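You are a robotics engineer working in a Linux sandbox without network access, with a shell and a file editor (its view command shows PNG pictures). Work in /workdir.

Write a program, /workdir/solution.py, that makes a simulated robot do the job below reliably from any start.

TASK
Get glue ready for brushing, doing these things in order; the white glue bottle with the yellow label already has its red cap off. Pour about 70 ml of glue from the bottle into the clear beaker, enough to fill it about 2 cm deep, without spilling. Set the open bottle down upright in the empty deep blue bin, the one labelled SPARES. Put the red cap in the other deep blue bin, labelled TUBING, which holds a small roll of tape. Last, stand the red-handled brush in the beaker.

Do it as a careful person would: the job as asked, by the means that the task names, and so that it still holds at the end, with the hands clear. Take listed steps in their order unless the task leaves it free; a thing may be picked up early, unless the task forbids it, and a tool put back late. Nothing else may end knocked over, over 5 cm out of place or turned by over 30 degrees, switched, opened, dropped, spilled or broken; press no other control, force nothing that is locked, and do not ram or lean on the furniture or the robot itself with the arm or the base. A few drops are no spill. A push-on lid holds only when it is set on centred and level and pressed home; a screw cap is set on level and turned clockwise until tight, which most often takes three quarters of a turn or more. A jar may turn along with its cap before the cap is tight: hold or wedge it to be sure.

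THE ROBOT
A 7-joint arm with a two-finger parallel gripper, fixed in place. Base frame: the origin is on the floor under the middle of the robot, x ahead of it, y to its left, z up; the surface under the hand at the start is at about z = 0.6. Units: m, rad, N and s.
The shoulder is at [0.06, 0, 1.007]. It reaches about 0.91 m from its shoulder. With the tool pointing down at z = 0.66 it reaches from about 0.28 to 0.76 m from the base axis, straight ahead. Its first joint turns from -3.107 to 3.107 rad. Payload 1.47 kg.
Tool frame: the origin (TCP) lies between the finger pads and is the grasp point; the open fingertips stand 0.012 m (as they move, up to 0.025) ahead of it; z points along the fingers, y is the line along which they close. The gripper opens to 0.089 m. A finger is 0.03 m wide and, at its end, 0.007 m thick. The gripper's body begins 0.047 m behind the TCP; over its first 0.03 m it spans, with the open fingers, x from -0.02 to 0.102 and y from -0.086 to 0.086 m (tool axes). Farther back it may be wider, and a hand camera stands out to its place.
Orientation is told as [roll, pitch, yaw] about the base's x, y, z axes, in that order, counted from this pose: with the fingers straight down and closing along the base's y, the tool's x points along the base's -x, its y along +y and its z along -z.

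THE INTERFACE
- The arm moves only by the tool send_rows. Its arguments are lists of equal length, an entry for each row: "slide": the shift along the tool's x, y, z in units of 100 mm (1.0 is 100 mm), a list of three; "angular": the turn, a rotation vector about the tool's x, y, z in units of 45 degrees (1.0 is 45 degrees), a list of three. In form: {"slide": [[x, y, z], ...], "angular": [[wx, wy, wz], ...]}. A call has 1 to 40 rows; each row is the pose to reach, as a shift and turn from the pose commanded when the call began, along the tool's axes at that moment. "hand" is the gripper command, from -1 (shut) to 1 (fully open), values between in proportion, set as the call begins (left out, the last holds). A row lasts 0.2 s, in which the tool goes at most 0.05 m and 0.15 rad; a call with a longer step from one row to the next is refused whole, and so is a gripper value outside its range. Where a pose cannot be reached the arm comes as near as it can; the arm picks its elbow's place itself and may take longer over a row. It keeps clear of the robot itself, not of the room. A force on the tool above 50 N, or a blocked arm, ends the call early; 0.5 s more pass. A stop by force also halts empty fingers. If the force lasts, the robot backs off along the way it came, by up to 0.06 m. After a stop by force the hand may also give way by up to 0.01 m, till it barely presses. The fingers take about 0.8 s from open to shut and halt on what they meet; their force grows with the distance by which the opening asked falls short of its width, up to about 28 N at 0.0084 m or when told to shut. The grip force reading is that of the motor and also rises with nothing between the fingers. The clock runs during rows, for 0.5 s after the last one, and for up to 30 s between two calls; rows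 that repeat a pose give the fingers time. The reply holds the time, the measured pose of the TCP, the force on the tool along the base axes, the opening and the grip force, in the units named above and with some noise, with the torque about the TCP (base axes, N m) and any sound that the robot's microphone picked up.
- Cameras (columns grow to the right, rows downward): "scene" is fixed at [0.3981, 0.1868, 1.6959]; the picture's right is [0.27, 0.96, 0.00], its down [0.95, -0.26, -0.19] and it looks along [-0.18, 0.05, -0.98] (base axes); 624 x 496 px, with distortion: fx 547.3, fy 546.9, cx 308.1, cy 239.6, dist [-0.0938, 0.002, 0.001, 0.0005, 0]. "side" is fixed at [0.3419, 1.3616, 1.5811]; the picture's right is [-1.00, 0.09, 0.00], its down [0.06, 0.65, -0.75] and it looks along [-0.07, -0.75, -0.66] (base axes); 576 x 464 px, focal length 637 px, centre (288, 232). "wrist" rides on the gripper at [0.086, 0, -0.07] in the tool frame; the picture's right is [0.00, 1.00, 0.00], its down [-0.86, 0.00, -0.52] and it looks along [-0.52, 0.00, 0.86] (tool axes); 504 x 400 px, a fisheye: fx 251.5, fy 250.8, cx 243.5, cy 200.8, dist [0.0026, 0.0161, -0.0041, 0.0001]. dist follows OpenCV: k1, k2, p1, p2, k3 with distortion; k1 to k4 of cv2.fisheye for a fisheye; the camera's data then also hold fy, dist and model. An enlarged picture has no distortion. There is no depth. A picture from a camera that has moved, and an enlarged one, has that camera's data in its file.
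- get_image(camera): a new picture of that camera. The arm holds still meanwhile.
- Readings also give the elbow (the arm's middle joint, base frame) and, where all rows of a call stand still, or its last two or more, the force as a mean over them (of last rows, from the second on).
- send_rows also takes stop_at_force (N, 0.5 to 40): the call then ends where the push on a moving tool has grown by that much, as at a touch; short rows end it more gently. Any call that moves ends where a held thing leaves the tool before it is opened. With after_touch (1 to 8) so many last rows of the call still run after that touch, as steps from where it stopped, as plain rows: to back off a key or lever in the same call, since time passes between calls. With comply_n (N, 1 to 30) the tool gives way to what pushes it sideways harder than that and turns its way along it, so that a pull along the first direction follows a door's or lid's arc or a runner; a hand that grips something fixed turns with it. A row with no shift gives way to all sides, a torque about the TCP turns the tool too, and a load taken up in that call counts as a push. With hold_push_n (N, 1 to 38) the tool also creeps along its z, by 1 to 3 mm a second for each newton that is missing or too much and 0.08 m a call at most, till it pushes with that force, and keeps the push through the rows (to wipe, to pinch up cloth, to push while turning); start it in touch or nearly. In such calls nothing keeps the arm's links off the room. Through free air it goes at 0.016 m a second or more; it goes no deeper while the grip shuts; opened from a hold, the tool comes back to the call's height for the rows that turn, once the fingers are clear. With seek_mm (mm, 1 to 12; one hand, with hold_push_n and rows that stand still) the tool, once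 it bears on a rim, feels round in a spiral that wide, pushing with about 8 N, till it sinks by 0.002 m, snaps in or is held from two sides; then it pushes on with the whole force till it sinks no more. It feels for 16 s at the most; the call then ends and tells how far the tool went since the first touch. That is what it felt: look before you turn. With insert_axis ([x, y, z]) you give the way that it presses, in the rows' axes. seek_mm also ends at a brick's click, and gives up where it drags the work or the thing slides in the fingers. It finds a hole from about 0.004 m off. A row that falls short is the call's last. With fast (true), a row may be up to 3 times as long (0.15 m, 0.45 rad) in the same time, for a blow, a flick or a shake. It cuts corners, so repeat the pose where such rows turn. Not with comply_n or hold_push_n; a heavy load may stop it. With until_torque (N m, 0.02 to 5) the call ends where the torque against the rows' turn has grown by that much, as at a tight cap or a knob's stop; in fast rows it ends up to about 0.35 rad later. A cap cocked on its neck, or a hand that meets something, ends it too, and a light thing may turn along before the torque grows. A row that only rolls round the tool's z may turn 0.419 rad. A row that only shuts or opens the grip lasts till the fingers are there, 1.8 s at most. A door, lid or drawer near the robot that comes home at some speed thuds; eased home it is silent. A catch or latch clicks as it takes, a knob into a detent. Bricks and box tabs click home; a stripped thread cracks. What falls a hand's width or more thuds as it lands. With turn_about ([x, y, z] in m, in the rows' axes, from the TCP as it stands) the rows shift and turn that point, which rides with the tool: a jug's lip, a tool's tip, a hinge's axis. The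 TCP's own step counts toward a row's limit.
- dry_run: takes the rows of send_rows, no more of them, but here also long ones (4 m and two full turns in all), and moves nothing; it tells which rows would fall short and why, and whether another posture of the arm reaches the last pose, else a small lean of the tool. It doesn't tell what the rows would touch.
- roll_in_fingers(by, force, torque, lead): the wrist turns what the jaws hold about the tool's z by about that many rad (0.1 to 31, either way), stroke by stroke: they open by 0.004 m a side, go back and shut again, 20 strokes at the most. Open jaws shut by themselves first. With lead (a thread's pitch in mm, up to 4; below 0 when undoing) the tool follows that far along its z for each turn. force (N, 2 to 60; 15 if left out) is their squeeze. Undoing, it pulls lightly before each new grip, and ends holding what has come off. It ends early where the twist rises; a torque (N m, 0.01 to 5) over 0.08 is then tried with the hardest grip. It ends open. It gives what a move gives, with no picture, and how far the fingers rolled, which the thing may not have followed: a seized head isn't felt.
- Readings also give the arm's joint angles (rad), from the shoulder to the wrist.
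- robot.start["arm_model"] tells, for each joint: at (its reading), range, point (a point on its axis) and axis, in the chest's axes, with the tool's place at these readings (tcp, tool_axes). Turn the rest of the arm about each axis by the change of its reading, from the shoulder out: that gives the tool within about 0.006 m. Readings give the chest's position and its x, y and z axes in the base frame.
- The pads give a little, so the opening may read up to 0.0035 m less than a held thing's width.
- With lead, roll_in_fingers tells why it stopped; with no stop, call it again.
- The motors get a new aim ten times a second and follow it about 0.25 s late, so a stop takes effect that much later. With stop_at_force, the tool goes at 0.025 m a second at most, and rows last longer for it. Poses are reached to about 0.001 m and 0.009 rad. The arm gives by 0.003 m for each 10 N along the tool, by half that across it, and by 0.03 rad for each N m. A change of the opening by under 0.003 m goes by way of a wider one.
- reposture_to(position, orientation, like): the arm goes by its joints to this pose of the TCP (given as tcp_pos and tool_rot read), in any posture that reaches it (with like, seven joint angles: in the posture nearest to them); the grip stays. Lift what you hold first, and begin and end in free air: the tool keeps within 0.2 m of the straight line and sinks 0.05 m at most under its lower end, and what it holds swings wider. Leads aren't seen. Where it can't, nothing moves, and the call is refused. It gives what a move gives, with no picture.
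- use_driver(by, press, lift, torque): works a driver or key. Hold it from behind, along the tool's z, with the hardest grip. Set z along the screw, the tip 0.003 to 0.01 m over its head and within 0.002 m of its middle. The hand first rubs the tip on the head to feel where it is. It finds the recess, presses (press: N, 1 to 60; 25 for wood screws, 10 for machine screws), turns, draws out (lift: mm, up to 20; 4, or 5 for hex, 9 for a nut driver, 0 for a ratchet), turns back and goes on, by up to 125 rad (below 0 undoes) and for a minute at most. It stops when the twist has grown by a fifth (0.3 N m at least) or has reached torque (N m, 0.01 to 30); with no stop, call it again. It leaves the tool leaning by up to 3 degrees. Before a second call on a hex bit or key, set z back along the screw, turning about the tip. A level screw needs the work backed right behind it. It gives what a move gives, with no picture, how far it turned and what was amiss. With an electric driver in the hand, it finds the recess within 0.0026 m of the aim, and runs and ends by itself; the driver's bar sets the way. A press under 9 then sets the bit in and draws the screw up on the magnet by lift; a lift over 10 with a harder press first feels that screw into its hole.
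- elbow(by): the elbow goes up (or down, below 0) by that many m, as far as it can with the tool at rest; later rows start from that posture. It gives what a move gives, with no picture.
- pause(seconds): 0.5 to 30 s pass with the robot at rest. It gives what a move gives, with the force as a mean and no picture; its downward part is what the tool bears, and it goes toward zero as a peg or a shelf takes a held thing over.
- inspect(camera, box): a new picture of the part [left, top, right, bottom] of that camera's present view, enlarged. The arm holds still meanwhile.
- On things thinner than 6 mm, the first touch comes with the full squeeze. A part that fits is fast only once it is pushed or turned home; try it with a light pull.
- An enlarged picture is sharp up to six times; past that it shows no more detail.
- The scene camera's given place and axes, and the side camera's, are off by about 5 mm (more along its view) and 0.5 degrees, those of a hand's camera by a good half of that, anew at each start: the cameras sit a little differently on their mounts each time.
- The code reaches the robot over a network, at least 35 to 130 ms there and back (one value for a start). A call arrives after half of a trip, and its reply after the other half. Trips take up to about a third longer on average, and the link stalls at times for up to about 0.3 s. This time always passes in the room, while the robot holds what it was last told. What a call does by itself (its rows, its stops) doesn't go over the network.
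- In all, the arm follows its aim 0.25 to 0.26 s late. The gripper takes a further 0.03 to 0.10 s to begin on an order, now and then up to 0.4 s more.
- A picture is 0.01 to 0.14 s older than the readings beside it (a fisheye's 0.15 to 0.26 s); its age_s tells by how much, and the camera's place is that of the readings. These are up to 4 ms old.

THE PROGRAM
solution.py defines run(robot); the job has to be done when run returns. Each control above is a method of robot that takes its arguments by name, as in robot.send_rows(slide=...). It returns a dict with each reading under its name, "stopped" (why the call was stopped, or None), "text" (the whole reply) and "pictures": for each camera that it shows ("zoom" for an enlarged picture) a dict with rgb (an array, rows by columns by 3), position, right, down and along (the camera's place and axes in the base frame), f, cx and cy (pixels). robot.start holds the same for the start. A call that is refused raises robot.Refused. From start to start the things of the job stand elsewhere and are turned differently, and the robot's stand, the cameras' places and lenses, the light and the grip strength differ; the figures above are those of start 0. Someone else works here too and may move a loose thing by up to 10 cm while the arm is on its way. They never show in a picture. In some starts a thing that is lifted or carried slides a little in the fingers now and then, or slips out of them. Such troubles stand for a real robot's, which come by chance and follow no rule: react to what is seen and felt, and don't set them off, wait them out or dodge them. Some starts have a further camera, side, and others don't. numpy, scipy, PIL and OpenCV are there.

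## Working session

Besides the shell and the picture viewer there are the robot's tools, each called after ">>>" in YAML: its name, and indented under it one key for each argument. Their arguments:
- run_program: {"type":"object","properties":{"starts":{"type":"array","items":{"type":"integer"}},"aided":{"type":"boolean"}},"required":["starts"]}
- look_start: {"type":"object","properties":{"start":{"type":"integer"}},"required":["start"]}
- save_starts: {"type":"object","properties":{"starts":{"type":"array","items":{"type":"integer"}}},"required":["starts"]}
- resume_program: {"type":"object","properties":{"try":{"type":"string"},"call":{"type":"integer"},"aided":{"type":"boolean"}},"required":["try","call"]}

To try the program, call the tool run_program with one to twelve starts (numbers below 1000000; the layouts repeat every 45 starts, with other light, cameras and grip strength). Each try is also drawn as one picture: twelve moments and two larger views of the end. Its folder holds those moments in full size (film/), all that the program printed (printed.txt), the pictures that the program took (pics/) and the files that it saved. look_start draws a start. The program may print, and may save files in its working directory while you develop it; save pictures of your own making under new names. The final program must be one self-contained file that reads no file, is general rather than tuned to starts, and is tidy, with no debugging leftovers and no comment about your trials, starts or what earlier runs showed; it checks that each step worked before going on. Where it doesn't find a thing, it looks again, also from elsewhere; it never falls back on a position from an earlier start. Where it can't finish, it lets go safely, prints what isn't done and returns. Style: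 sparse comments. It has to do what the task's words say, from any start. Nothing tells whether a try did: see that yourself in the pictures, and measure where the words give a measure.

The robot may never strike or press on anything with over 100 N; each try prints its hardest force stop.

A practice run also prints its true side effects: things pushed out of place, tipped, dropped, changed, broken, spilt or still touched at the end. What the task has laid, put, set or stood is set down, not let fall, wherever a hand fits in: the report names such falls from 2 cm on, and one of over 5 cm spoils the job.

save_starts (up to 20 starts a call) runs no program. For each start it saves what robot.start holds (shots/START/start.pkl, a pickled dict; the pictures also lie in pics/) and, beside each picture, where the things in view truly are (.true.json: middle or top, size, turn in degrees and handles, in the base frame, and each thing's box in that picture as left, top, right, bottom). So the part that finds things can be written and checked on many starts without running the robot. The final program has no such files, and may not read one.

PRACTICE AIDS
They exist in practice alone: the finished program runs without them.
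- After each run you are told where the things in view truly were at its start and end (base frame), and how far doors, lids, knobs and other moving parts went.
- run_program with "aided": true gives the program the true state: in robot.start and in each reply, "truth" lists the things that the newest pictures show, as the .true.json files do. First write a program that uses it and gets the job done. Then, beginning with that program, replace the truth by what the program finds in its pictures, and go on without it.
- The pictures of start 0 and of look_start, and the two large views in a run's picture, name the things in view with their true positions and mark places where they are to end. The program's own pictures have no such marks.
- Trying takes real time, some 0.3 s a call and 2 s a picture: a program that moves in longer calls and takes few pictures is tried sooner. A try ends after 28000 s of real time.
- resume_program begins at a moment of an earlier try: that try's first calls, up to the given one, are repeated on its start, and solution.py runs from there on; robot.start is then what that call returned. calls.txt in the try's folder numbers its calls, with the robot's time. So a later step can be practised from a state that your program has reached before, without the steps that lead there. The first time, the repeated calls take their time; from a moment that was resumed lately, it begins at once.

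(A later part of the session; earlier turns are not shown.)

```bash
cd /workdir && cat src/p1_core* src/p2_see*
```

```text
"""Pours glue into the beaker, puts bottle and cap in their bins and stands the brush in the glue."""
from collections import Counter, namedtuple
from contextlib import suppress
from functools import lru_cache, partial
from itertools import pairwise, product

import cv2
import numpy as np
from scipy.sparse.csgraph import dijkstra
from scipy.spatial.transform import Rotation

UP = np.array([0.0, 0.0, 1.0])
TABLE_Z = 0.6
TABLE_SIZE = (0.595, 0.62)
CLUTTER_Z = TABLE_Z + 0.135
HOVER_Z = CLUTTER_Z + 0.04

# Fixed furniture in the table's frame (origin at its near right corner): x0, x1, y0, y1, top.
BENCH = (0.485, 1.5, 0.297, 1.5, 0.752)
RACK = (-0.6, 0.43, 0.665, 0.78, 0.93)
WALL = (-2.0, 2.0, -1.0, -0.205, 3.0)
# The robot's own stand, in the base frame.
STAND = (-0.137, 0.165, -0.125, 0.225, 0.742)
POLE = (-0.1, 0.18)

BOTTLE_R, BOTTLE_H, NECK_R = 0.026, 0.132, 0.011
BOTTLE_PROFILE = [(0.0, BOTTLE_R), (0.1, BOTTLE_R), (0.117, NECK_R), (BOTTLE_H, NECK_R)]
BEAKER_R, BEAKER_H = 0.0355, 0.095
CAP_R, CAP_H = 0.014, 0.016
BIN_L, BIN_W, BIN_H, BIN_FRONT_H, BIN_WALL = 0.235, 0.15, 0.125, 0.06, 0.004
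BIN_FLOOR_Z = TABLE_Z + 0.004
BINS = ("spares", "tubing")
TAPE_R, TAPE_H = 0.031, 0.023
TRAY_L, TRAY_W, TRAY_H = 0.245, 0.11, 0.075

# The brush's x runs from its middle toward the bristles: x and half width.
BRUSH_OUTLINE = np.array([(-0.083, 0.002), (-0.078, 0.008), (-0.06, 0.0115), (-0.045, 0.0105),
                          (-0.03, 0.008), (-0.02, 0.0075), (-0.01, 0.012), (0.0, 0.0155),
                          (0.013, 0.018), (0.083, 0.0195)])
BRUSH_TIP, BRUSH_H = 0.083, 0.012

CAMERAS = ("scene", "wrist")
GRIP_RANGES = {"bottle": (0.045, 0.056), "cap": (0.011, 0.034), "brush": (0.011, 0.042)}
BOTTLE_OPENING, CAP_OPENING, BRUSH_OPENING = 0.08, 0.044, 0.054
BOTTLE_RELEASE, CAP_RELEASE, BRUSH_RELEASE = 0.066, 0.036, 0.05
# Spots of the table's frame to look at, and from which side.
VIEWPOINTS = [(0.25, 0.45, 0.6), (0.27, 0.42, 1.6), (0.33, 0.17, 0.0), (0.45, 0.17, 0.0), (0.2, 0.17, -1.2),
              (0.3, 0.2, 1.6), (0.17, 0.45, 0.0), (0.35, 0.45, 0.2)]
POUR_ML, NEWTON_PER_ML, ML_PER_DEGREE = 70.0, 0.0101, 7.0
FIRST_TILT, LAST_TILT = 93.5, 101.0
CARRY_TILTS = np.radians([9, 18, 58])
ATTEMPTS = 16

OPEN_GAP = 0.0886
FINGERS_DOWN = np.diag([-1.0, 1.0, -1.0])
# The hand camera in the tool frame: its right, down and along, and its place.
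CAMERA = np.array([[0, -0.856, -0.517, 0.086], [1, 0, 0, 0], [0, -0.517, 0.856, -0.07], [0, 0, 0, 1]])
# The outline that one wide-open finger shows to the hand camera, in the tool frame.
FINGER_OUTLINE = np.array([(0.0105, -0.0564, -0.0276), (0.0105, -0.0564, -0.0141), (0.0105, -0.0549, 0.0149),
                           (0.0125, -0.0463, 0.0126), (-0.0175, -0.0461, 0.0127), (-0.0175, -0.0461, -0.0258)])


class Failure(Exception):
    """A step that cannot be finished."""


class Setback(Failure):
    """Something went wrong that a fresh attempt may mend."""


class NoWay(Setback):
    """The arm cannot get there without coming too near something."""


def turn(axis, angle):
    return Rotation.from_rotvec(np.multiply.outer(angle, axis)).as_matrix()


def turn_z(angle):
    return turn(UP, angle)


def heading(angle):
    return np.stack([np.cos(angle), np.sin(angle), np.zeros_like(angle)], -1)


def wrap(angle):
    return (angle + np.pi) % (2 * np.pi) - np.pi


def rotation_vector(matrix):
    return Rotation.from_matrix(matrix).as_rotvec()


def frame(position, rotation=np.eye(3)):
    pose = np.zeros(np.shape(position)[:-1] + (4, 4))
    pose[..., :3, :3], pose[..., :3, 3], pose[..., 3, 3] = rotation, position, 1.0
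    return pose


def standing(place, z=TABLE_Z):
    return frame([place[0], place[1], z], turn_z(place[2]))


def all_round(place, z=TABLE_Z, first_yaw=0.0):
    yaws = first_yaw + np.radians(np.arange(0, 360, 10))
    return frame(np.tile([place[0], place[1], z], (len(yaws), 1)), turn_z(yaws))


def raised(pose, height):
    return frame(UP * height) @ pose


def carry(pose, points):
    return points @ np.swapaxes(pose[..., :3, :3], -1, -2) + pose[..., None, :3, 3]


def tool_axes(azimuth, lean, camera_ahead=False):
    """Fingers leaning from straight down toward the azimuth."""
    return turn_z(azimuth) @ turn([0, -1, 0], lean) @ FINGERS_DOWN @ turn_z(np.pi * camera_ahead)


def circle(radius, z, count):
    return radius * heading(np.arange(count) * 2 * np.pi / count) + UP * z


def grid(*axes):
    return np.stack(np.meshgrid(*axes, indexing="ij"), -1).reshape(-1, len(axes))


def segment(a, b, step):
    return np.linspace(a, b, int(np.ceil(np.linalg.norm(np.subtract(b, a)) / step)) + 1)


def spheres(points, radius):
    points = np.atleast_2d(points)
    return np.column_stack([points, np.broadcast_to(radius, len(points))])


def fingertip_z(gap):
    return 0.012 + 0.055 * (np.cos(np.arcsin((gap / 2 - 0.0088) / 0.055)) - 0.7644)


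@lru_cache(maxsize=None)
def hand_parts(gap):
    """Convex parts of the hand in the tool frame, each as two facing quadrilaterals."""
    def slab(profile, half_x, side):
        return np.array([[(s * half_x, side * y, z) for y, z in profile] for s in (-1, 1)])

    def block(profile, half_y):
        return np.array([[(x, s * half_y, z) for x, z in profile] for s in (-1, 1)])

    def section(half_x, half_y, z):
        return [(half_x, half_y, z), (-half_x, half_y, z), (-half_x, -half_y, z), (half_x, -half_y, z)]

    inner, tip = gap / 2, fingertip_z(gap)
    swing = 0.7008 - np.arcsin((inner - 0.0088) / 0.055)
    pivot = np.array([0.035, -0.0907])
    knuckle = pivot + turn_z(swing)[:2, :2] @ [0.0505, 0.0215]
    joint = (inner + 0.031, tip - 0.057)
    parts = []
    for side in (-1, 1):
        pad = [(inner, tip), (inner + 0.008, tip), (inner + 0.017, tip - 0.04), (inner, tip - 0.04)]
        link = [(inner + 0.017, tip - 0.037), joint, knuckle, (0.02, -0.075)]
        parts += [slab(pad, 0.015, side), slab(link, 0.009, side)]
    parts.append(np.array([section(0.02, 0.05, -0.047), section(0.037, 0.046, -0.15)]))
    parts.append(block([(-0.058, -0.08), (-0.03, -0.08), (-0.03, -0.122), (-0.058, -0.122)], 0.015))
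    parts.append(block([(0.07, -0.086), (0.094, -0.062), (0.107, -0.084), (0.082, -0.101)], 0.014))
    return parts


@lru_cache(maxsize=None)
def hand_spheres(gap):
    edges = []
    for near, far in hand_parts(gap):
        for k in range(4):
            for a, b in (near[k], near[k - 1]), (far[k], far[k - 1]), (near[k], far[k]):
                edges.append(segment(a, b, 0.013))
    edges = np.unique(np.vstack(edges).round(4), axis=0)
    return np.vstack([spheres(edges, 0.0),
                      spheres(grid([0.0], [-0.03, -0.01, 0.01, 0.03], [-0.067, -0.09]), 0.02),
                      spheres(grid([0.0], [0.0], np.arange(-0.255, -0.12, 0.025)), 0.04),
                      spheres(segment((0.035, 0, -0.125), (0.08, 0, -0.09), 0.01), 0.006),
                      spheres((0.0, 0.045, -0.165), 0.012), spheres((0.0, -0.045, -0.165), 0.012)])


def bottle_spheres():
    heights = np.array([0.0, 0.02, 0.04, 0.06, 0.08, 0.1, 0.117, BOTTLE_H])
    radii = np.interp(heights, *zip(*BOTTLE_PROFILE))
    return spheres(np.vstack([circle(r, z, 12) for r, z in zip(radii, heights)]), 0.0)


def brush_half_width(x):
    return np.interp(x, *BRUSH_OUTLINE.T)


def brush_spheres():
    points = grid(np.linspace(-BRUSH_TIP, BRUSH_TIP, 18), [-1.0, 1.0], [0.001, BRUSH_H - 0.001])
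    points[:, 1] *= brush_half_width(points[:, 0])
    return spheres(points, 0.0)


SHAPES = {"bottle": bottle_spheres(), "brush": brush_spheres(),
          "cap": spheres(np.vstack([circle(CAP_R, z, 8) for z in (0.0, CAP_H)]), 0.0)}


class Arm:
    """Kinematics for whole batches of postures."""

    def __init__(self, start):
        model = start["arm_model"]
        chest = frame(start["chest position"], np.transpose(start["chest axes"]))
        self.reference = np.array(model["at"])
        self.low, self.high = np.transpose(model["range"])
        self.points = carry(chest, np.array(model["point"]))
        axes = np.array(model["axis"]) @ chest[:3, :3].T
        self.axes = axes / np.linalg.norm(axes, axis=1, keepdims=True)
        self.cross = np.array([np.cross(np.eye(3), axis) for axis in self.axes])
        self.tool = chest @ frame(model["tcp"], Rotation.from_matrix(np.transpose(model["tool_axes"])).as_matrix())
        self.shoulder = self.points[0]

    def forward(self, q):
        """Tool poses, joint positions and joint axes."""
        change = np.atleast_2d(q) - self.reference
        count = len(change)
        sine, versine = np.sin(change)[..., None, None], 1 - np.cos(change)[..., None, None]
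        link = np.tile(np.eye(4), (count, 1, 1))
        points, axes = np.zeros((2, count, 7, 3))
        for j, cross in enumerate(self.cross):
            rotation = link[:, :3, :3]
            points[:, j] = rotation @ self.points[j] + link[:, :3, 3]
            axes[:, j] = rotation @ self.axes[j]
            link[:, :3, :3] = rotation @ (np.eye(3) + sine[:, j] * cross + versine[:, j] * (cross @ cross))
            link[:, :3, 3] = points[:, j] - link[:, :3, :3] @ self.points[j]
        return link @ self.tool, points, axes

    def solve(self, poses, q, steps):
        """Least joint motion from q to the poses, as the controller goes; also the error left."""
        q = np.array(q, ndmin=2)
        for _ in range(steps):
            tool, points, axes = self.forward(q)
            twist = rotation_vector(poses[..., :3, :3] @ np.swapaxes(tool[:, :3, :3], 1, 2))
            error = np.hstack([poses[..., :3, 3] - tool[:, :3, 3], 0.3 * twist])
            columns = np.concatenate([np.cross(axes, tool[:, None, :3, 3] - points), 0.3 * axes], 2)
            gram = np.swapaxes(columns, 1, 2) @ columns + 2e-5 * np.eye(6)
            step = (columns @ np.linalg.solve(gram, error[..., None]))[..., 0]
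            q += step / np.maximum(1.0, np.abs(step).max(1, keepdims=True) / 0.4)
        return q, np.linalg.norm(error, axis=1)

    def postures(self, poses):
        """Elbow-up postures for each pose, with the index of the pose that each one reaches."""
        options = grid(np.arange(len(poses)), [-0.7, 0.0, 0.7], [-1.0, 1.0])
        index, swivel, flip = options[:, 0].astype(int), options[:, 1], options[:, 2]
        poses = poses[index]
        wrist = poses[:, :3, 3] - 0.247 * poses[:, :3, 2] - self.shoulder
        reach = np.clip(np.linalg.norm(wrist, axis=1) - 0.04, 0.25, 0.62)
        bend = 2 * np.arccos(reach / 0.65)
        q = np.zeros((len(poses), 7))
        q[:, 0] = np.arctan2(wrist[:, 1], wrist[:, 0]) - 0.7 * swivel
        q[:, 1] = np.arccos(wrist[:, 2] / np.linalg.norm(wrist, axis=1)) - 0.55 * bend - 0.18
        q[:, 2], q[:, 3] = swivel, bend + 0.4
        tool, _, axes = self.forward(q)
        forearm = np.stack([np.cross(axes[:, 5], axes[:, 4]), axes[:, 5], axes[:, 4]], -1)
        needed = np.swapaxes(forearm, 1, 2) @ poses[:, :3, :3] @ np.swapaxes(tool[:, :3, :3], 1, 2) @ forearm
        q[:, 4] = np.arctan2(flip * needed[:, 1, 2], flip * needed[:, 0, 2])
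        q[:, 5] = flip * np.arccos(np.clip(needed[:, 2, 2], -1, 1))
        q[:, 6] = np.arctan2(flip * needed[:, 2, 1], -flip * needed[:, 2, 0])
        q, error = self.solve(poses, q, 14)
        q = wrap(q)
        good = (error < 5e-4) & (self.slack(q) > 0)
        return q[good], index[good]

    def slack(self, q):
        """Angle left to joint ends, to a stretched elbow and to the arm folding onto itself."""
        low = np.maximum(self.low + 0.08, [-3.0, -0.9, -1.7, 0.6, -3.0, -1.5, -3.0])
        high = np.minimum(self.high - 0.08, [3.0, 1.9, 1.7, 2.85, 3.0, 2.2, 3.0])
        return np.minimum(q - low, high - q).min(-1)

    def links(self, q):
        """Spheres round the upper arm (the first three), the forearm and the wrist."""
        _, points, axes = self.forward(q)
        shoulder, elbow, wrist = points[:, 1], points[:, 3], points[:, 5]
        centres = [(shoulder + elbow) / 2, elbow - 0.04 * axes[:, 3], elbow + 0.04 * axes[:, 3]]
        centres += [wrist - back * axes[:, 4] for back in (0.28, 0.21, 0.14, 0.07)]
        centres += [wrist + side * axes[:, 5] for side in (-0.04, 0.0, 0.04)]
        radii = [0.085, 0.075, 0.075, 0.065, 0.07, 0.075, 0.07, 0.052, 0.055, 0.052]
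        return np.stack(centres, 1), np.array(radii)


def ramp(value, zero, one):
    return np.clip((value - zero) / (one - zero), 0, 1)


def colour_cast(picture):
    red, green, blue = np.log(picture["rgb"].reshape(-1, 3) + 8.0).T
    neutral = (np.abs(red - green) < 0.25) & (np.abs(blue - green) < 0.25) & (green > 4.2)
    return np.median((red - green)[neutral]), np.median((blue - green)[neutral])


def edge_directions(image):
    """Cosine and sine of twice the direction of the edges, fading where they are no stronger than the grain."""
    dx, dy = (cv2.Sobel(image, cv2.CV_32F, *order) / 8 for order in ((1, 0), (0, 1)))
    xx, yy, xy = (cv2.GaussianBlur((a * b).mean(2), (0, 0), 0.8) for a, b in ((dx, dx), (dy, dy), (dx, dy)))
    total = xx + yy + 4 * np.percentile(xx + yy, 35) + 1.5e-4
    return (yy - xx) / total, -2 * xy / total


class View:
    """A picture as colour layers that are sampled at points in space; hidden points give NaN."""

    def __init__(self, picture, cast):
        self.position = np.asarray(picture["position"])
        self.axes = np.array([picture[key] for key in ("right", "down", "along")])
        self.focal = np.array([picture["f"], picture.get("fy", picture["f"])])
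        self.centre = np.array([picture["cx"], picture["cy"]])
        self.dist = picture.get("dist")
        self.fisheye = picture.get("model") == "fisheye"
        log = np.log(cv2.GaussianBlur(picture["rgb"].astype(np.float32), (0, 0), 0.6) + 8)
        grey = log.mean(2)
        warm = log[..., 0] - log[..., 1] - cast[0]
        cool = log[..., 2] - log[..., 1] - cast[1]
        blue = ramp(-warm, 0.03, 0.1) * ramp(cool, 0.12, 0.24) * ramp(cool + 1.2 * warm, 0.36, 0.26)
        reddish = ramp(cool - 0.15 * warm, 0.12, 0.04) * ramp(cool + 0.3 * np.minimum(warm, 0.8), -0.14, -0.05)
        layers = {"grey": grey, "glow": log[..., 0], "blue": blue,
                  "rim": grey - 0.5 * (1 - blue) * np.maximum(grey - 3.8, 0) * 2,
                  "red": ramp(warm, 0.25, 0.6) * reddish, "pink": ramp(warm, 0.07, 0.25) * reddish,
                  "violet": ramp(cool, 0.3, 0.45) * ramp(cool + 1.2 * warm, 0.35, 0.5) * ramp(warm, 0.4, 0.3),
                  "yellow": ramp(-cool, 0.25, 0.5) * ramp(warm, 0.4, 0.3),
                  "white": ramp(np.abs(warm), 0.25, 0.15) * ramp(cool, 0.24, 0.14) * ramp(cool, -0.35, -0.25),
                  "wood": ramp(-cool, 0.06, 0.14) * ramp(warm, 0.35, 0.25)}
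        layers["edge_cos"], layers["edge_sin"] = edge_directions(log)
        self.layers = {name: layer.astype(np.float32) for name, layer in layers.items()}
        self.size = np.array(grey.shape[::-1])
        if self.fisheye:
            rows, columns = np.indices(grey.shape)
< truncated lines 336-509 >
... in (0.001, 0.0035))
        return outer, seen_mean(np.tanh((rim - within) / 0.2)) + 0.5 * inner - 0.35

    (top, dent), (mouth, hollow) = end(CAP_H), end(0.0)
    to_top, to_mouth = (np.linalg.norm(points(UP[None] * z)[:, 0] - view.position, axis=1) for z in (CAP_H, 0.0))
    return cap_outline_score(view, quarters, places) + 0.5 * np.where(to_top < to_mouth, top - dent.clip(-0.3), mouth + hollow)


def find_lie(view, place, lift, quarters, yaws):
    """The cap's quarter turns from upright with the best of the headings for its top, and how well they fit."""
    places = np.array([(x, y, yaw, lift) for (x, y, _), yaw in product(disc(place, 0.012, 0.002), yaws)])
    outline, steps = partial(cap_outline_score, view, quarters), (0.0007, 0.0007, 0.07 * (quarters == 1))
    best, score = climb(partial(lying_cap_score, view, quarters), find(outline, places, steps)[0], steps, 3)
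    return (quarters, best[2]), score


def disc(centre, radius, step):
    steps = step * np.arange(-(radius // step), radius // step + 1)
    offsets = grid(steps, steps, [0.0])
    return offsets[np.linalg.norm(offsets, axis=1) <= radius] + [centre[0], centre[1], 0]


def brush_score(view, places):
    def sides(xs, margin=0.0, z=0.0):
        return [np.column_stack([xs, side * (brush_half_width(xs) + margin), z + 0 * xs]) for side in (-1, 1)]

    def solid(layer, *probes):
        return np.fmin(*(view.sample(layer, at(places, np.vstack(probes) + z * UP)) for z in (0.003, 0.009)))

    def across(x, half_width=0.012):
        return grid([x], np.linspace(-half_width, half_width, 4), [0.011])

    handle = np.linspace(-0.076, 0.01, 16)
    inside = np.hstack([solid("pink", *sides(handle, -0.003), grid([-0.08, *handle], [0.0], [0.0])),
                        view.sample("pink", at(places, across(0.0105, 0.01)))])
    outside = np.hstack([solid("red", *sides(handle, 0.004), grid([-0.086], [-0.004, 0, 0.004], [0.0])),
                         view.sample("red", at(places, across(0.0165)))])
    bristles, beside = (view.sample("grey", at(places, grid([0.048, 0.062, 0.076], [-y, y], [0.008])))
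                        for y in (0.01, 0.032))
    outline, ferrule = (np.hstack([view.follows(at(places, line)) for line in lines])
                        for lines in (sides(np.linspace(-0.078, 0.08, 20), z=0.006), map(across, (0.013, 0.04))))
    return (0.8 * seen_mean(inside, 0.7) - seen_mean(outside) + 0.2 * seen_mean(outline) + 0.1 * seen_mean(ferrule)
            + 0.2 * seen_mean(2 * ramp(beside - bristles, 0.1, 0.5) - 1))


def find_brush(view, area):
    places = turned(area(0.005), 6)
    places = places[view.sample("pink", at(places, grid([-0.065, -0.04, 0.0], [0.0], [0.008]))).sum(-1) > 1.5]
    return find(partial(brush_score, view), places, (0.002, 0.002, 0.04))


def flanks(view, places, radius, low, high, count):
    """How well the edges follow the two sides of upright cylinders, and how far the view shows them at all."""
    sides = [np.linspace((0.1 * radius, side * radius, low), (0.1 * radius, side * radius, high), count + 1)
             for side in (-1, 1)]
    slant = (np.linalg.norm(view.position[:2] - places[:, :2], axis=1) - radius) / np.abs(view.position[2] - TABLE_Z)
    return seen_mean(np.hstack([view.follows(at(places, side)) for side in sides])), ramp(slant, 0.1, 0.3)


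def find_bottle(view, area):
    band = np.vstack([arc(BOTTLE_R, z, 4, 0.9) for z in (0.03, 0.045, 0.06, 0.076)])
    shoulder, hole = circle(0.019, 0.108, 12), circle(0.005, BOTTLE_H, 6)

    def score(places):
        places = view.facing(places)
        sides, slant = flanks(view, places, BOTTLE_R, 0.02, 0.095, 5)
        mouth = seen_mean(view.follows(at(places, arc(NECK_R - 0.001, BOTTLE_H, 16))))
        top = seen_mean(view.follows(at(places, arc(BOTTLE_R, 0.1, 20))))
        label = seen_mean(view.sample("yellow", at(places, band)), 0.5)
        white = seen_mean(view.sample("white", at(places, np.vstack([shoulder, hole]))))
        outer, inner = (seen_mean(view.sample("grey", at(places, probes)), 0.01) for probes in (shoulder, hole))
        shape = 0.4 * mouth + 0.6 * (1 - slant) * top + slant * (0.2 * sides + 0.4 * label)
        return white * shape * ramp(outer - inner, -0.2, 0.15)

    return find(score, coloured(view, "white", area(0.0025), 0.108), (0.001, 0.001, 0), 4)


def find_beaker(view, area):
    spots = area(0.003)
    least = np.clip(0.8 * view.share(at(spots, circle(BEAKER_R, BEAKER_H, 16))).max(initial=0), 0.12, 0.5)

    def rim(places, count=14):
        return seen_mean(view.follows(at(places, arc(BEAKER_R - 0.0005, BEAKER_H - 0.001, count))), least)

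    def darkness(places):
        ring = at(places, circle(BEAKER_R - 0.001, BEAKER_H - 0.001, 48))
        across = np.cross(np.roll(ring, 1, 1) - np.roll(ring, -1, 1), ring - view.position)
        across *= max(0.003, 1.7 * view.pixel_size(ring.mean((0, 1)))) / np.linalg.norm(across, axis=-1, keepdims=True)
        peak, step = line_contrast(view, "grey", ring, across)
        return seen_mean(np.tanh(np.maximum(-peak - 0.7 * step, 0) / 0.1), least)

    def score(places):
        return 0.5 * rim(places, 48) + 0.5 * darkness(places)

    return find(score, spots, (0.001, 0.001, 0), 12, rim if least > 0.3 else None)


def bin_outline(margin, step):
    """Points round a bin (its low front toward +x) at the height of the walls' tops, and the way across them."""
    x, y = BIN_L / 2 + margin, BIN_W / 2 + margin
    walls = [((-x + 0.008, y, BIN_H), (x - 0.003, y, BIN_H), (0, 1, 0)),
             ((-x + 0.008, -y, BIN_H), (x - 0.003, -y, BIN_H), (0, 1, 0)),
             ((-x, 0.008 - y, BIN_H), (-x, y - 0.008, BIN_H), (1, 0, 0)),
             ((x, 0.015 - y, BIN_FRONT_H), (x, y - 0.015, BIN_FRONT_H), (1, 0, 0))]
    lines = [segment(a, b, step) for a, b, _ in walls]
    return np.vstack(lines), np.vstack([np.tile(wall[2], (len(line), 1)) for wall, line in zip(walls, lines)])


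BIN_INSIDE, BIN_OUTSIDE = bin_outline(-0.008, 0.035)[0], bin_outline(0.009, 0.035)[0]
BIN_TOPS, BIN_ACROSS = bin_outline(-0.0015, 0.01)
BIN_CORNERS = np.multiply([(1, 1, 1), (-1, 1, 1), (-1, -1, 1), (1, -1, 1), (1, 1, 1)],
                          (BIN_L / 2 - 0.002, BIN_W / 2 - 0.002, 0.003))
BIN_FOOT = np.vstack([segment(a, b, 0.02) for a, b in pairwise(BIN_CORNERS)])


def bin_bulk(view, places, least=0.85):
    def solid(outline):
        foot = outline * [1, 1, 0] + 0.004 * UP
        return np.fmin(view.sample("blue", at(places, outline)), view.sample("blue", at(places, foot)))

    return seen_mean(solid(BIN_INSIDE), least) - 0.5 * seen_mean(solid(BIN_OUTSIDE))


def bin_edges(view, places, least=0.85):
    points = at(places, BIN_TOPS)
    spread = max(0.003, 1.6 * view.pixel_size(points.mean((0, 1))))
    across = spread * (at(places, BIN_ACROSS) - at(places, np.zeros((1, 3))))
    peak, step = line_contrast(view, "rim", points, across)
    return seen_mean(np.tanh(np.maximum(peak - 0.5 * step, 0) / 0.12) * view.sample("blue", points), least)


def bin_score(view, places, least=0.85):
    return np.minimum(2 * bin_edges(view, places, least), 1.3 * bin_bulk(view, places, least))


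def find_bins(view, area, count=3):
    def fit(places):
        foot = seen_mean(view.follows(at(places, BIN_FOOT)))
        return bin_edges(view, places) + 0.5 * bin_bulk(view, places) + 0.5 * foot

    bulk = partial(bin_bulk, view)
    places = coloured(view, "blue", coloured(view, "blue", area(0.01), 0.004), 0.07)
    steps = np.arange(-0.012, 0.0125, 0.002)
    offsets = grid(steps, steps, np.radians(np.add.outer([0, 180], np.arange(-6, 6.5, 1.5)).ravel()))
    found = []
    for rough in best_of(bulk, turned(places, 6), count, 0.1) if len(places) else []:
        place = find(fit, climb(bulk, rough, (0.005, 0.005, 0.05), 2)[0] + offsets, (0.001, 0.001, 0.012))[0]
        found.append((place, float(bin_score(view, place[None])[0])))
    return sorted(found, key=second, reverse=True)


def find_bin(view, area):
    return max(find_bins(view, area, 1), key=second, default=(None, 0.0))


def find_tape(view, bin_place):
    """The roll's cardboard core, a pale ring on the blue floor of a bin."""
    def score(places):
        core, inside, outside = (view.sample("blue", at(places, circle(radius, TAPE_H, 24)))
                                 for radius in (0.018, 0.011, 0.026))
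        return seen_mean(np.fmax(inside, outside) - core, 0.5)

    floor = grid(np.arange(-0.085, 0.086, 0.002), np.arange(-0.042, 0.043, 0.002), [0.0])
    places = at(bin_place[None], floor)[0] * [1, 1, 0]
    return climb(score, best_of(score, places)[0], (0.001, 0.001, 0), 1)


def find_named_bin(view, area, name):
    """The bin that holds the tape is the one for tubing."""
    return next(((place, score) for place, score in find_bins(view, area)
                 if (find_tape(view, place)[1] > 0.7) == (name == "tubing")), (None, 0.0))


def find_tray(view, area):
    probes = grid(np.linspace(-0.48, 0.48, 21) * TRAY_L, np.linspace(-0.46, 0.46, 11) * TRAY_W, [0.8 * TRAY_H])

    def score(places):
        return 6 * seen_mean(view.sample("violet", at(places, probes)), 1.0)

    places = coloured(view, "violet", area(0.015), 0.8 * TRAY_H)
    if not len(places):
        return None, 0.0
    return climb(score, best_of(score, turned(places, 15))[0], (0.015, 0.015, 0.1))


def find_table(views, shoulder, bins):
    """The near right corner and heading of the table, from its edges and those of the bench over it."""
    length, width = TABLE_SIZE
    x, y, top = BENCH[0], BENCH[2], BENCH[4] - TABLE_Z
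    sides = [((0, 0.01, 0), (0, width, 0), (1, 0, 0)), ((0.01, 0, 0), (length, 0, 0), (0, 1, 0)),
             ((length, 0.01, 0), (length, y - 0.04, 0), (-1, 0, 0)),
             ((x, y, top), (x, y + 0.3, top), (1, 0, 0)), ((x, y, top), (x + 0.2, y, top), (0, 1, 0))]
    lines = [segment(a, b, 0.04) for a, b, _ in sides]
    edge = np.vstack(lines)
    across = np.vstack([np.tile(side[2], (len(line), 1)) for side, line in zip(sides, lines)])
    bench = grid([x + 0.05, x + 0.15], [y + 0.03, y + 0.12, y + 0.25], [top])

    def score(places, spread):
        total = 0.0
        for view in views:
            inside, outside = (view.sample("grey", at(places, edge + side * spread * across)) for side in (1, -1))
            total = total + seen_mean(np.tanh(np.abs(inside - outside) / 0.2), 0.8)
            total = total + 0.3 * seen_mean(view.sample("wood", at(places, bench)))
        return total / len(views)

    middle = np.mean([place[:2] for place in bins], 0)
    bearing = np.arctan2(*(middle - shoulder[:2])[::-1])
    places = grid(np.arange(-0.3, -0.06, 0.01), np.arange(-0.58, -0.3, 0.01), bearing - np.radians(np.arange(5, 70, 2)))
    places[:, :2] = middle + (turn_z(places[:, 2])[:, :2, :2] @ places[:, :2, None])[..., 0]
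    starts = best_of(lambda part: score(part, 0.012), places, 6, 0.02)
    return max((climb(lambda part: score(part, 0.005), start, (0.005, 0.005, 0.015), 3) for start in starts),
               key=second)


def find_seat(view, tool):
    """How far the hand camera sits off its given place, in tool axes, from the dark fingers standing wide open."""
    edge = np.vstack([np.linspace(a, b, 9)[1:-1] for a, b in pairwise(FINGER_OUTLINE)])
    outward = np.cross(np.repeat(np.diff(FINGER_OUTLINE, axis=0), 7, 0), edge - CAMERA[:3, 3])
    outward /= np.linalg.norm(outward, axis=1, keepdims=True)
    edge, outward = (np.vstack([points, points * [1, -1, 1]]) for points in (edge, outward))

    def score(shifts, spread=0.0004):
        outside, inside = (view.sample("grey", carry(tool, edge + side * spread * outward - shifts[:, None]))
                           for side in (1, -1))
        return seen_mean(np.tanh(outside - inside))

    shifts = grid(*[np.arange(-0.011, 0.0115, 0.001)] * 3)
    shift, quality = find(score, shifts, (0.0005, 0.0005, 0.0005), rough=partial(score, spread=0.0008))
    return shift * (quality > 0.25)


def slid(grasp, slides):
    """A held thing in the tool frame after a shift along the tool's axes and a turn between the pads."""
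    slides = np.atleast_2d(slides)
    return frame(slides[:, :3], turn([0, 1, 0], slides[:, 3])) @ np.linalg.inv(grasp)


def held_bottle_score(view, poses):
    mouth = [arc(radius, BOTTLE_H, 28) for radius in (NECK_R, NECK_R - 0.002)]
    body = [arc(BOTTLE_R, z, 6, 0.6) for z in (0.002, 0.083, 0.1)]
    label, plain = (view.sample("yellow", carry(poses, np.vstack([arc(BOTTLE_R, z, 4, 0.3) for z in heights])))
                    for heights in ((0.03, 0.06, 0.08), (0.088, 0.1)))
    edges = [seen_mean(view.follows(carry(poses, curve))) for curve in mouth + body]
    return np.dot([0.4, 0.3, 0.1, 0.1, 0.1], edges) + 0.2 * (seen_mean(label) - seen_mean(plain))


def held_brush_score(view, poses):
    def strip(layer, xs, half_width=0.012, z=0.011):
        return seen_mean(view.sample(layer, carry(poses, grid(xs, np.linspace(-1, 1, 7) * half_width, [z]))), 0.01)

    end = strip("pink", [-0.081, -0.078], 0.003, 0.003) - strip("pink", [-0.086, -0.089], 0.003, 0.003)
    neck = strip("pink", [0.01, 0.005, -0.002]) - strip("pink", [0.016, 0.021, 0.028])
    root = strip("grey", [0.037, 0.032, 0.026]) - strip("grey", [0.043, 0.05, 0.06])
    return 0.3 * end + 0.5 * neck + 0.4 * np.tanh(root)


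def find_slide(view, tool, name, grasp, last=None):
    """How the held bottle or brush has slid since the last look.

    The first look, before lifting, gives the shift that is only due to errors of sight."""
    look = held_bottle_score if name == "bottle" else held_brush_score
    steps = np.array([0.001, 0.001, 0.002, 0.04 if name == "bottle" else 0.02])
    if last is None:
        last, counts, margin = np.zeros(4), (9, 7, 4, 0) if name == "bottle" else (8, 7, 0, 0), 0.0
    else:
        counts, margin = (12, 0, 6, 6) if name == "bottle" else (8, 0, 0, 20), 0.06

    def score(slides):
        return look(view, tool @ slid(grasp, slides)) - np.linalg.norm((slides - last) * [8, 8, 8, 0.3], axis=1)

    slides = last + steps * grid(*[np.arange(-count, count + 1) for count in counts])
    slide, quality = find(score, slides, steps / 2 * np.sign(counts))
    return slide if quality > score(last[None])[0] + margin else last


def leaning(beaker, lean, foot):
    """The brush with its bristles on the beaker's bottom, so far off the middle, in every direction."""
    axes = turn([0, 1, 0], np.pi / 2 + lean)
    return all_round(beaker) @ frame([foot, 0, 0.005] - axes @ [BRUSH_TIP, 0, BRUSH_H / 2], axes)


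def shows_handle(view, beaker):
    """Whether the red handle rises out of the beaker."""
    stances = product([0.25, 0.35, 0.42, 0.49], [-0.02, -0.012])
    poses = np.concatenate([leaning(beaker, lean, foot) for lean, foot in stances])
    handle, beyond = (view.sample("pink", carry(poses, grid(xs, [0.0], [BRUSH_H / 2])))
                      for xs in (np.linspace(-0.078, 0.005, 12), [-0.1, -0.11]))
    return (seen_mean(handle, 0.8) - seen_mean(beyond)).max() > 0.75
```

```bash
cd /workdir && sed -n 45,232p src/p2_see.py
```

```text
        self.size = np.array(grey.shape[::-1])
        if self.fisheye:
            rows, columns = np.indices(grey.shape)
            self._blank(np.hypot(columns - self.centre[0], rows - self.centre[1]) > 1.05 * self.focal[0])

    def _blank(self, mask):
        for layer in self.layers.values():
            layer[mask] = np.nan

    def hide(self, solids):
        """Blanks what lies behind convex solids, each given by its corner points."""
        mask = np.zeros(self.size[::-1], np.uint8)
        for corners in solids:
            ahead = corners[(corners - self.position) @ self.axes[2] > 0.005]
            if len(ahead) > 2:
                pixels = np.clip(self.project(ahead), -5000, 5000).round().astype(np.int32)
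                cv2.fillConvexPoly(mask, cv2.convexHull(pixels), 1)
        self._blank(cv2.dilate(mask, np.ones((9, 9), np.uint8)) > 0)

    def project(self, points):
        local = (points - self.position) @ self.axes.T
        depth = local[..., 2]
        off_axis = np.hypot(local[..., 0], local[..., 1]) + 1e-9
        if self.fisheye:
            angle = np.arctan2(off_axis, depth)
            radius = angle * np.polyval([*self.dist[::-1], 1.0], angle * angle)
        else:
            radius = off_axis / np.maximum(depth, 1e-3)
            if self.dist is not None:
                radius = radius * np.polyval([self.dist[1], self.dist[0], 1.0], np.minimum(radius * radius, 1.5))
        return local[..., :2] * (radius / off_axis)[..., None] * self.focal + self.centre

    def sample(self, layer, points):
        return self._read(layer, self.project(points))

    def _read(self, layer, pixels):
        count = pixels.size // 2
        rows = np.resize(pixels.astype(np.float32), (count // 1024 + 1, 1024, 2))
        values = cv2.remap(self.layers[layer], rows, None, cv2.INTER_LINEAR, borderValue=np.nan)
        return values.ravel()[:count].reshape(pixels.shape[:-1])

    def follows(self, curves):
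        """How well the picture's edges follow each piece of the curves, from -1 to 1."""
        pixels = self.project(curves)
        middles, steps = (pixels[..., 1:, :] + pixels[..., :-1, :]) / 2, np.diff(pixels, axis=-2)
        dx, dy = steps[..., 0], steps[..., 1]
        return ((self._read("edge_cos", middles) * (dx * dx - dy * dy) + self._read("edge_sin", middles) * 2 * dx * dy)
                / (dx * dx + dy * dy + 1e-9))

    def facing(self, places):
        away = self.position[:2] - places[:, :2]
        return np.column_stack([places[:, :2], np.arctan2(away[:, 1], away[:, 0]), places[:, 3:]])

    def share(self, points):
        return np.isfinite(self.sample("grey", points)).mean(-1)

    def pixel_size(self, point):
        return np.linalg.norm(point - self.position) / self.focal[0]


def at(places, points):
    """Points of a thing's own frame at each of the places: x, y, yaw and, if given, height over the table."""
    x, y, yaw, *lift = places.T[..., None]
    cos, sin = np.cos(yaw), np.sin(yaw)
    return np.stack([x + cos * points[:, 0] - sin * points[:, 1], y + sin * points[:, 0] + cos * points[:, 1],
                     TABLE_Z + points[:, 2] + sum(lift, 0 * x)], -1)


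def seen_mean(values, least=0.6):
    """Mean over the visible probes; it fades where fewer than the share `least` are visible."""
    visible = np.isfinite(values).sum(-1)
    return np.nansum(values, -1) / np.maximum(visible, least * values.shape[-1])


def line_contrast(view, layer, points, across):
    """How much brighter lines are than their two sides, and half the difference between the sides."""
    middle, left, right = (view.sample(layer, points + side * across) for side in (0, -1, 1))
    return middle - (left + right) / 2, np.abs(left - right) / 2


def arc(radius, z, count, half_angle=np.pi):
    """A polygon whose sides touch the circle."""
    return radius / np.cos(half_angle / count) * heading(np.linspace(-half_angle, half_angle, count + 1)) + UP * z


def second(pair):
    return pair[1]


def climb(score, place, steps, rounds=4):
    """Best place near the given one, on ever finer grids."""
    offsets = grid(*[step * np.arange(-2, 3) if step else [0.0] for step in np.append(steps, [0])[:len(place)]])
    for shrink in 0.5 ** np.arange(rounds):
        places = place + shrink * offsets
        scores = score(places)
        place = places[scores >= scores.max() - 1e-3].mean(0)
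    return place, float(scores.max())


def find(score, places, steps, count=1, rough=None):
    """The best place and its score, refined from the most promising of the places."""
    starts = best_of(rough or score, places, count, 0.006) if len(places) else []
    return max((climb(score, start, steps, 3) for start in starts), key=second, default=(None, 0.0))


def best_of(score, places, count=1, apart=0.03):
    """The highest scoring places that lie apart from each other."""
    scores = np.concatenate([score(part) for part in np.array_split(places, len(places) // 4000 + 1)])
    found = []
    while len(found) < count and np.isfinite(scores).any():
        found.append(places[np.nanargmax(scores)])
        scores[np.linalg.norm(places[:, :2] - found[-1][:2], axis=1) < apart] = np.nan
    return found


def coloured(view, layer, places, z):
    return places[view.sample(layer, at(places, UP[None] * z))[:, 0] > 0.4]


def turned(places, step):
    yaws = np.radians(np.arange(0, 360, step))
    return np.column_stack([np.repeat(places[:, :2], len(yaws), 0), np.tile(yaws, len(places))])


def sideways(view, points):
    """Two axes square to the line of sight to each point."""
    sight = points - view.position
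    sight /= np.linalg.norm(sight, axis=-1, keepdims=True)
    first = np.cross(view.axes[1], sight)
    first /= np.linalg.norm(first, axis=-1, keepdims=True)
    return np.stack([first, np.cross(sight, first)], -2)


def find_cap(view, area):
    def around(places, layer, probes):
        middles = at(places, UP[None] * CAP_H / 2)
        return view.sample(layer, middles + probes[:, :2] @ sideways(view, middles[:, 0]))

    def score(places):
        blur = view.pixel_size(at(places, np.zeros((1, 3))).mean((0, 1)))
        inside = around(places, "red", np.vstack([circle(0.003, 0, 4), circle(0.007, 0, 12)]))
        outside = around(places, "pink", np.vstack([circle(radius + 1.5 * blur, 0, 32) for radius in (0.019, 0.026)]))
        return seen_mean(inside, 1.0) - 6 * seen_mean(outside)

    place, quality = find(score, coloured(view, "red", area(0.003), CAP_H / 2), (0.002, 0.002, 0))
    patch = disc((0, 0), 0.028, 0.001) + UP * CAP_H / 2
    for _ in range(2 if quality > 0.3 else 0):
        weight = np.nan_to_num(view.sample("red", at(place[None], patch))[0])
        place[:2] += weight @ patch[:, :2] / max(weight.sum(), 1)
    return place, quality


def cap_lying(quarters):
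    """The cap in the frame of its place, its top tipped toward x by so many quarter turns."""
    axes = turn([0, 1, 0], quarters * np.pi / 2)
    return frame(UP * (CAP_R if quarters % 2 else CAP_H / 2) - axes[:, 2] * CAP_H / 2, axes)


def cap_outline_score(view, quarters, places):
    middle, top = (at(places, carry(cap_lying(quarters), UP[None] * z)) for z in (CAP_H / 2, CAP_H))
    axis = (top - middle) / (CAP_H / 2)
    outward = circle(1, 0, 28)[:, :2] @ sideways(view, middle[:, 0])
    along = (outward * axis).sum(-1, keepdims=True)
    radial = (outward - along * axis) / np.sqrt(1.001 - along ** 2)
    outline = middle + np.sign(along) * CAP_H / 2 * axis + CAP_R * radial
    inside, outside = (view.sample("red", outline + margin * outward) for margin in (-0.0012, 0.0012))
    return seen_mean(inside - outside)


def lying_cap_score(view, quarters, places):
    """How well the outline fits, and whether the end in view is hollow or flat as it should be."""
    def points(local):
        return at(places, carry(cap_lying(quarters), local))

    def end(z):
        outer, inner = (seen_mean(view.follows(points(arc(CAP_R - inset, z, 24)))) for inset in (0.0, 0.002))
        rim, within = (view.sample("glow", points(circle(CAP_R - inset, z, 24))) for inset in (0.001, 0.0035))
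        return outer, seen_mean(np.tanh((rim - within) / 0.2)) + 0.5 * inner - 0.35

    (top, dent), (mouth, hollow) = end(CAP_H), end(0.0)
    to_top, to_mouth = (np.linalg.norm(points(UP[None] * z)[:, 0] - view.position, axis=1) for z in (CAP_H, 0.0))
    return cap_outline_score(view, quarters, places) + 0.5 * np.where(to_top < to_mouth, top - dent.clip(-0.3), mouth + hollow)


def find_lie(view, place, lift, quarters, yaws):
    """The cap's quarter turns from upright with the best of the headings for its top, and how well they fit."""
    places = np.array([(x, y, yaw, lift) for (x, y, _), yaw in product(disc(place, 0.012, 0.002), yaws)])
    outline, steps = partial(cap_outline_score, view, quarters), (0.0007, 0.0007, 0.07 * (quarters == 1))
```

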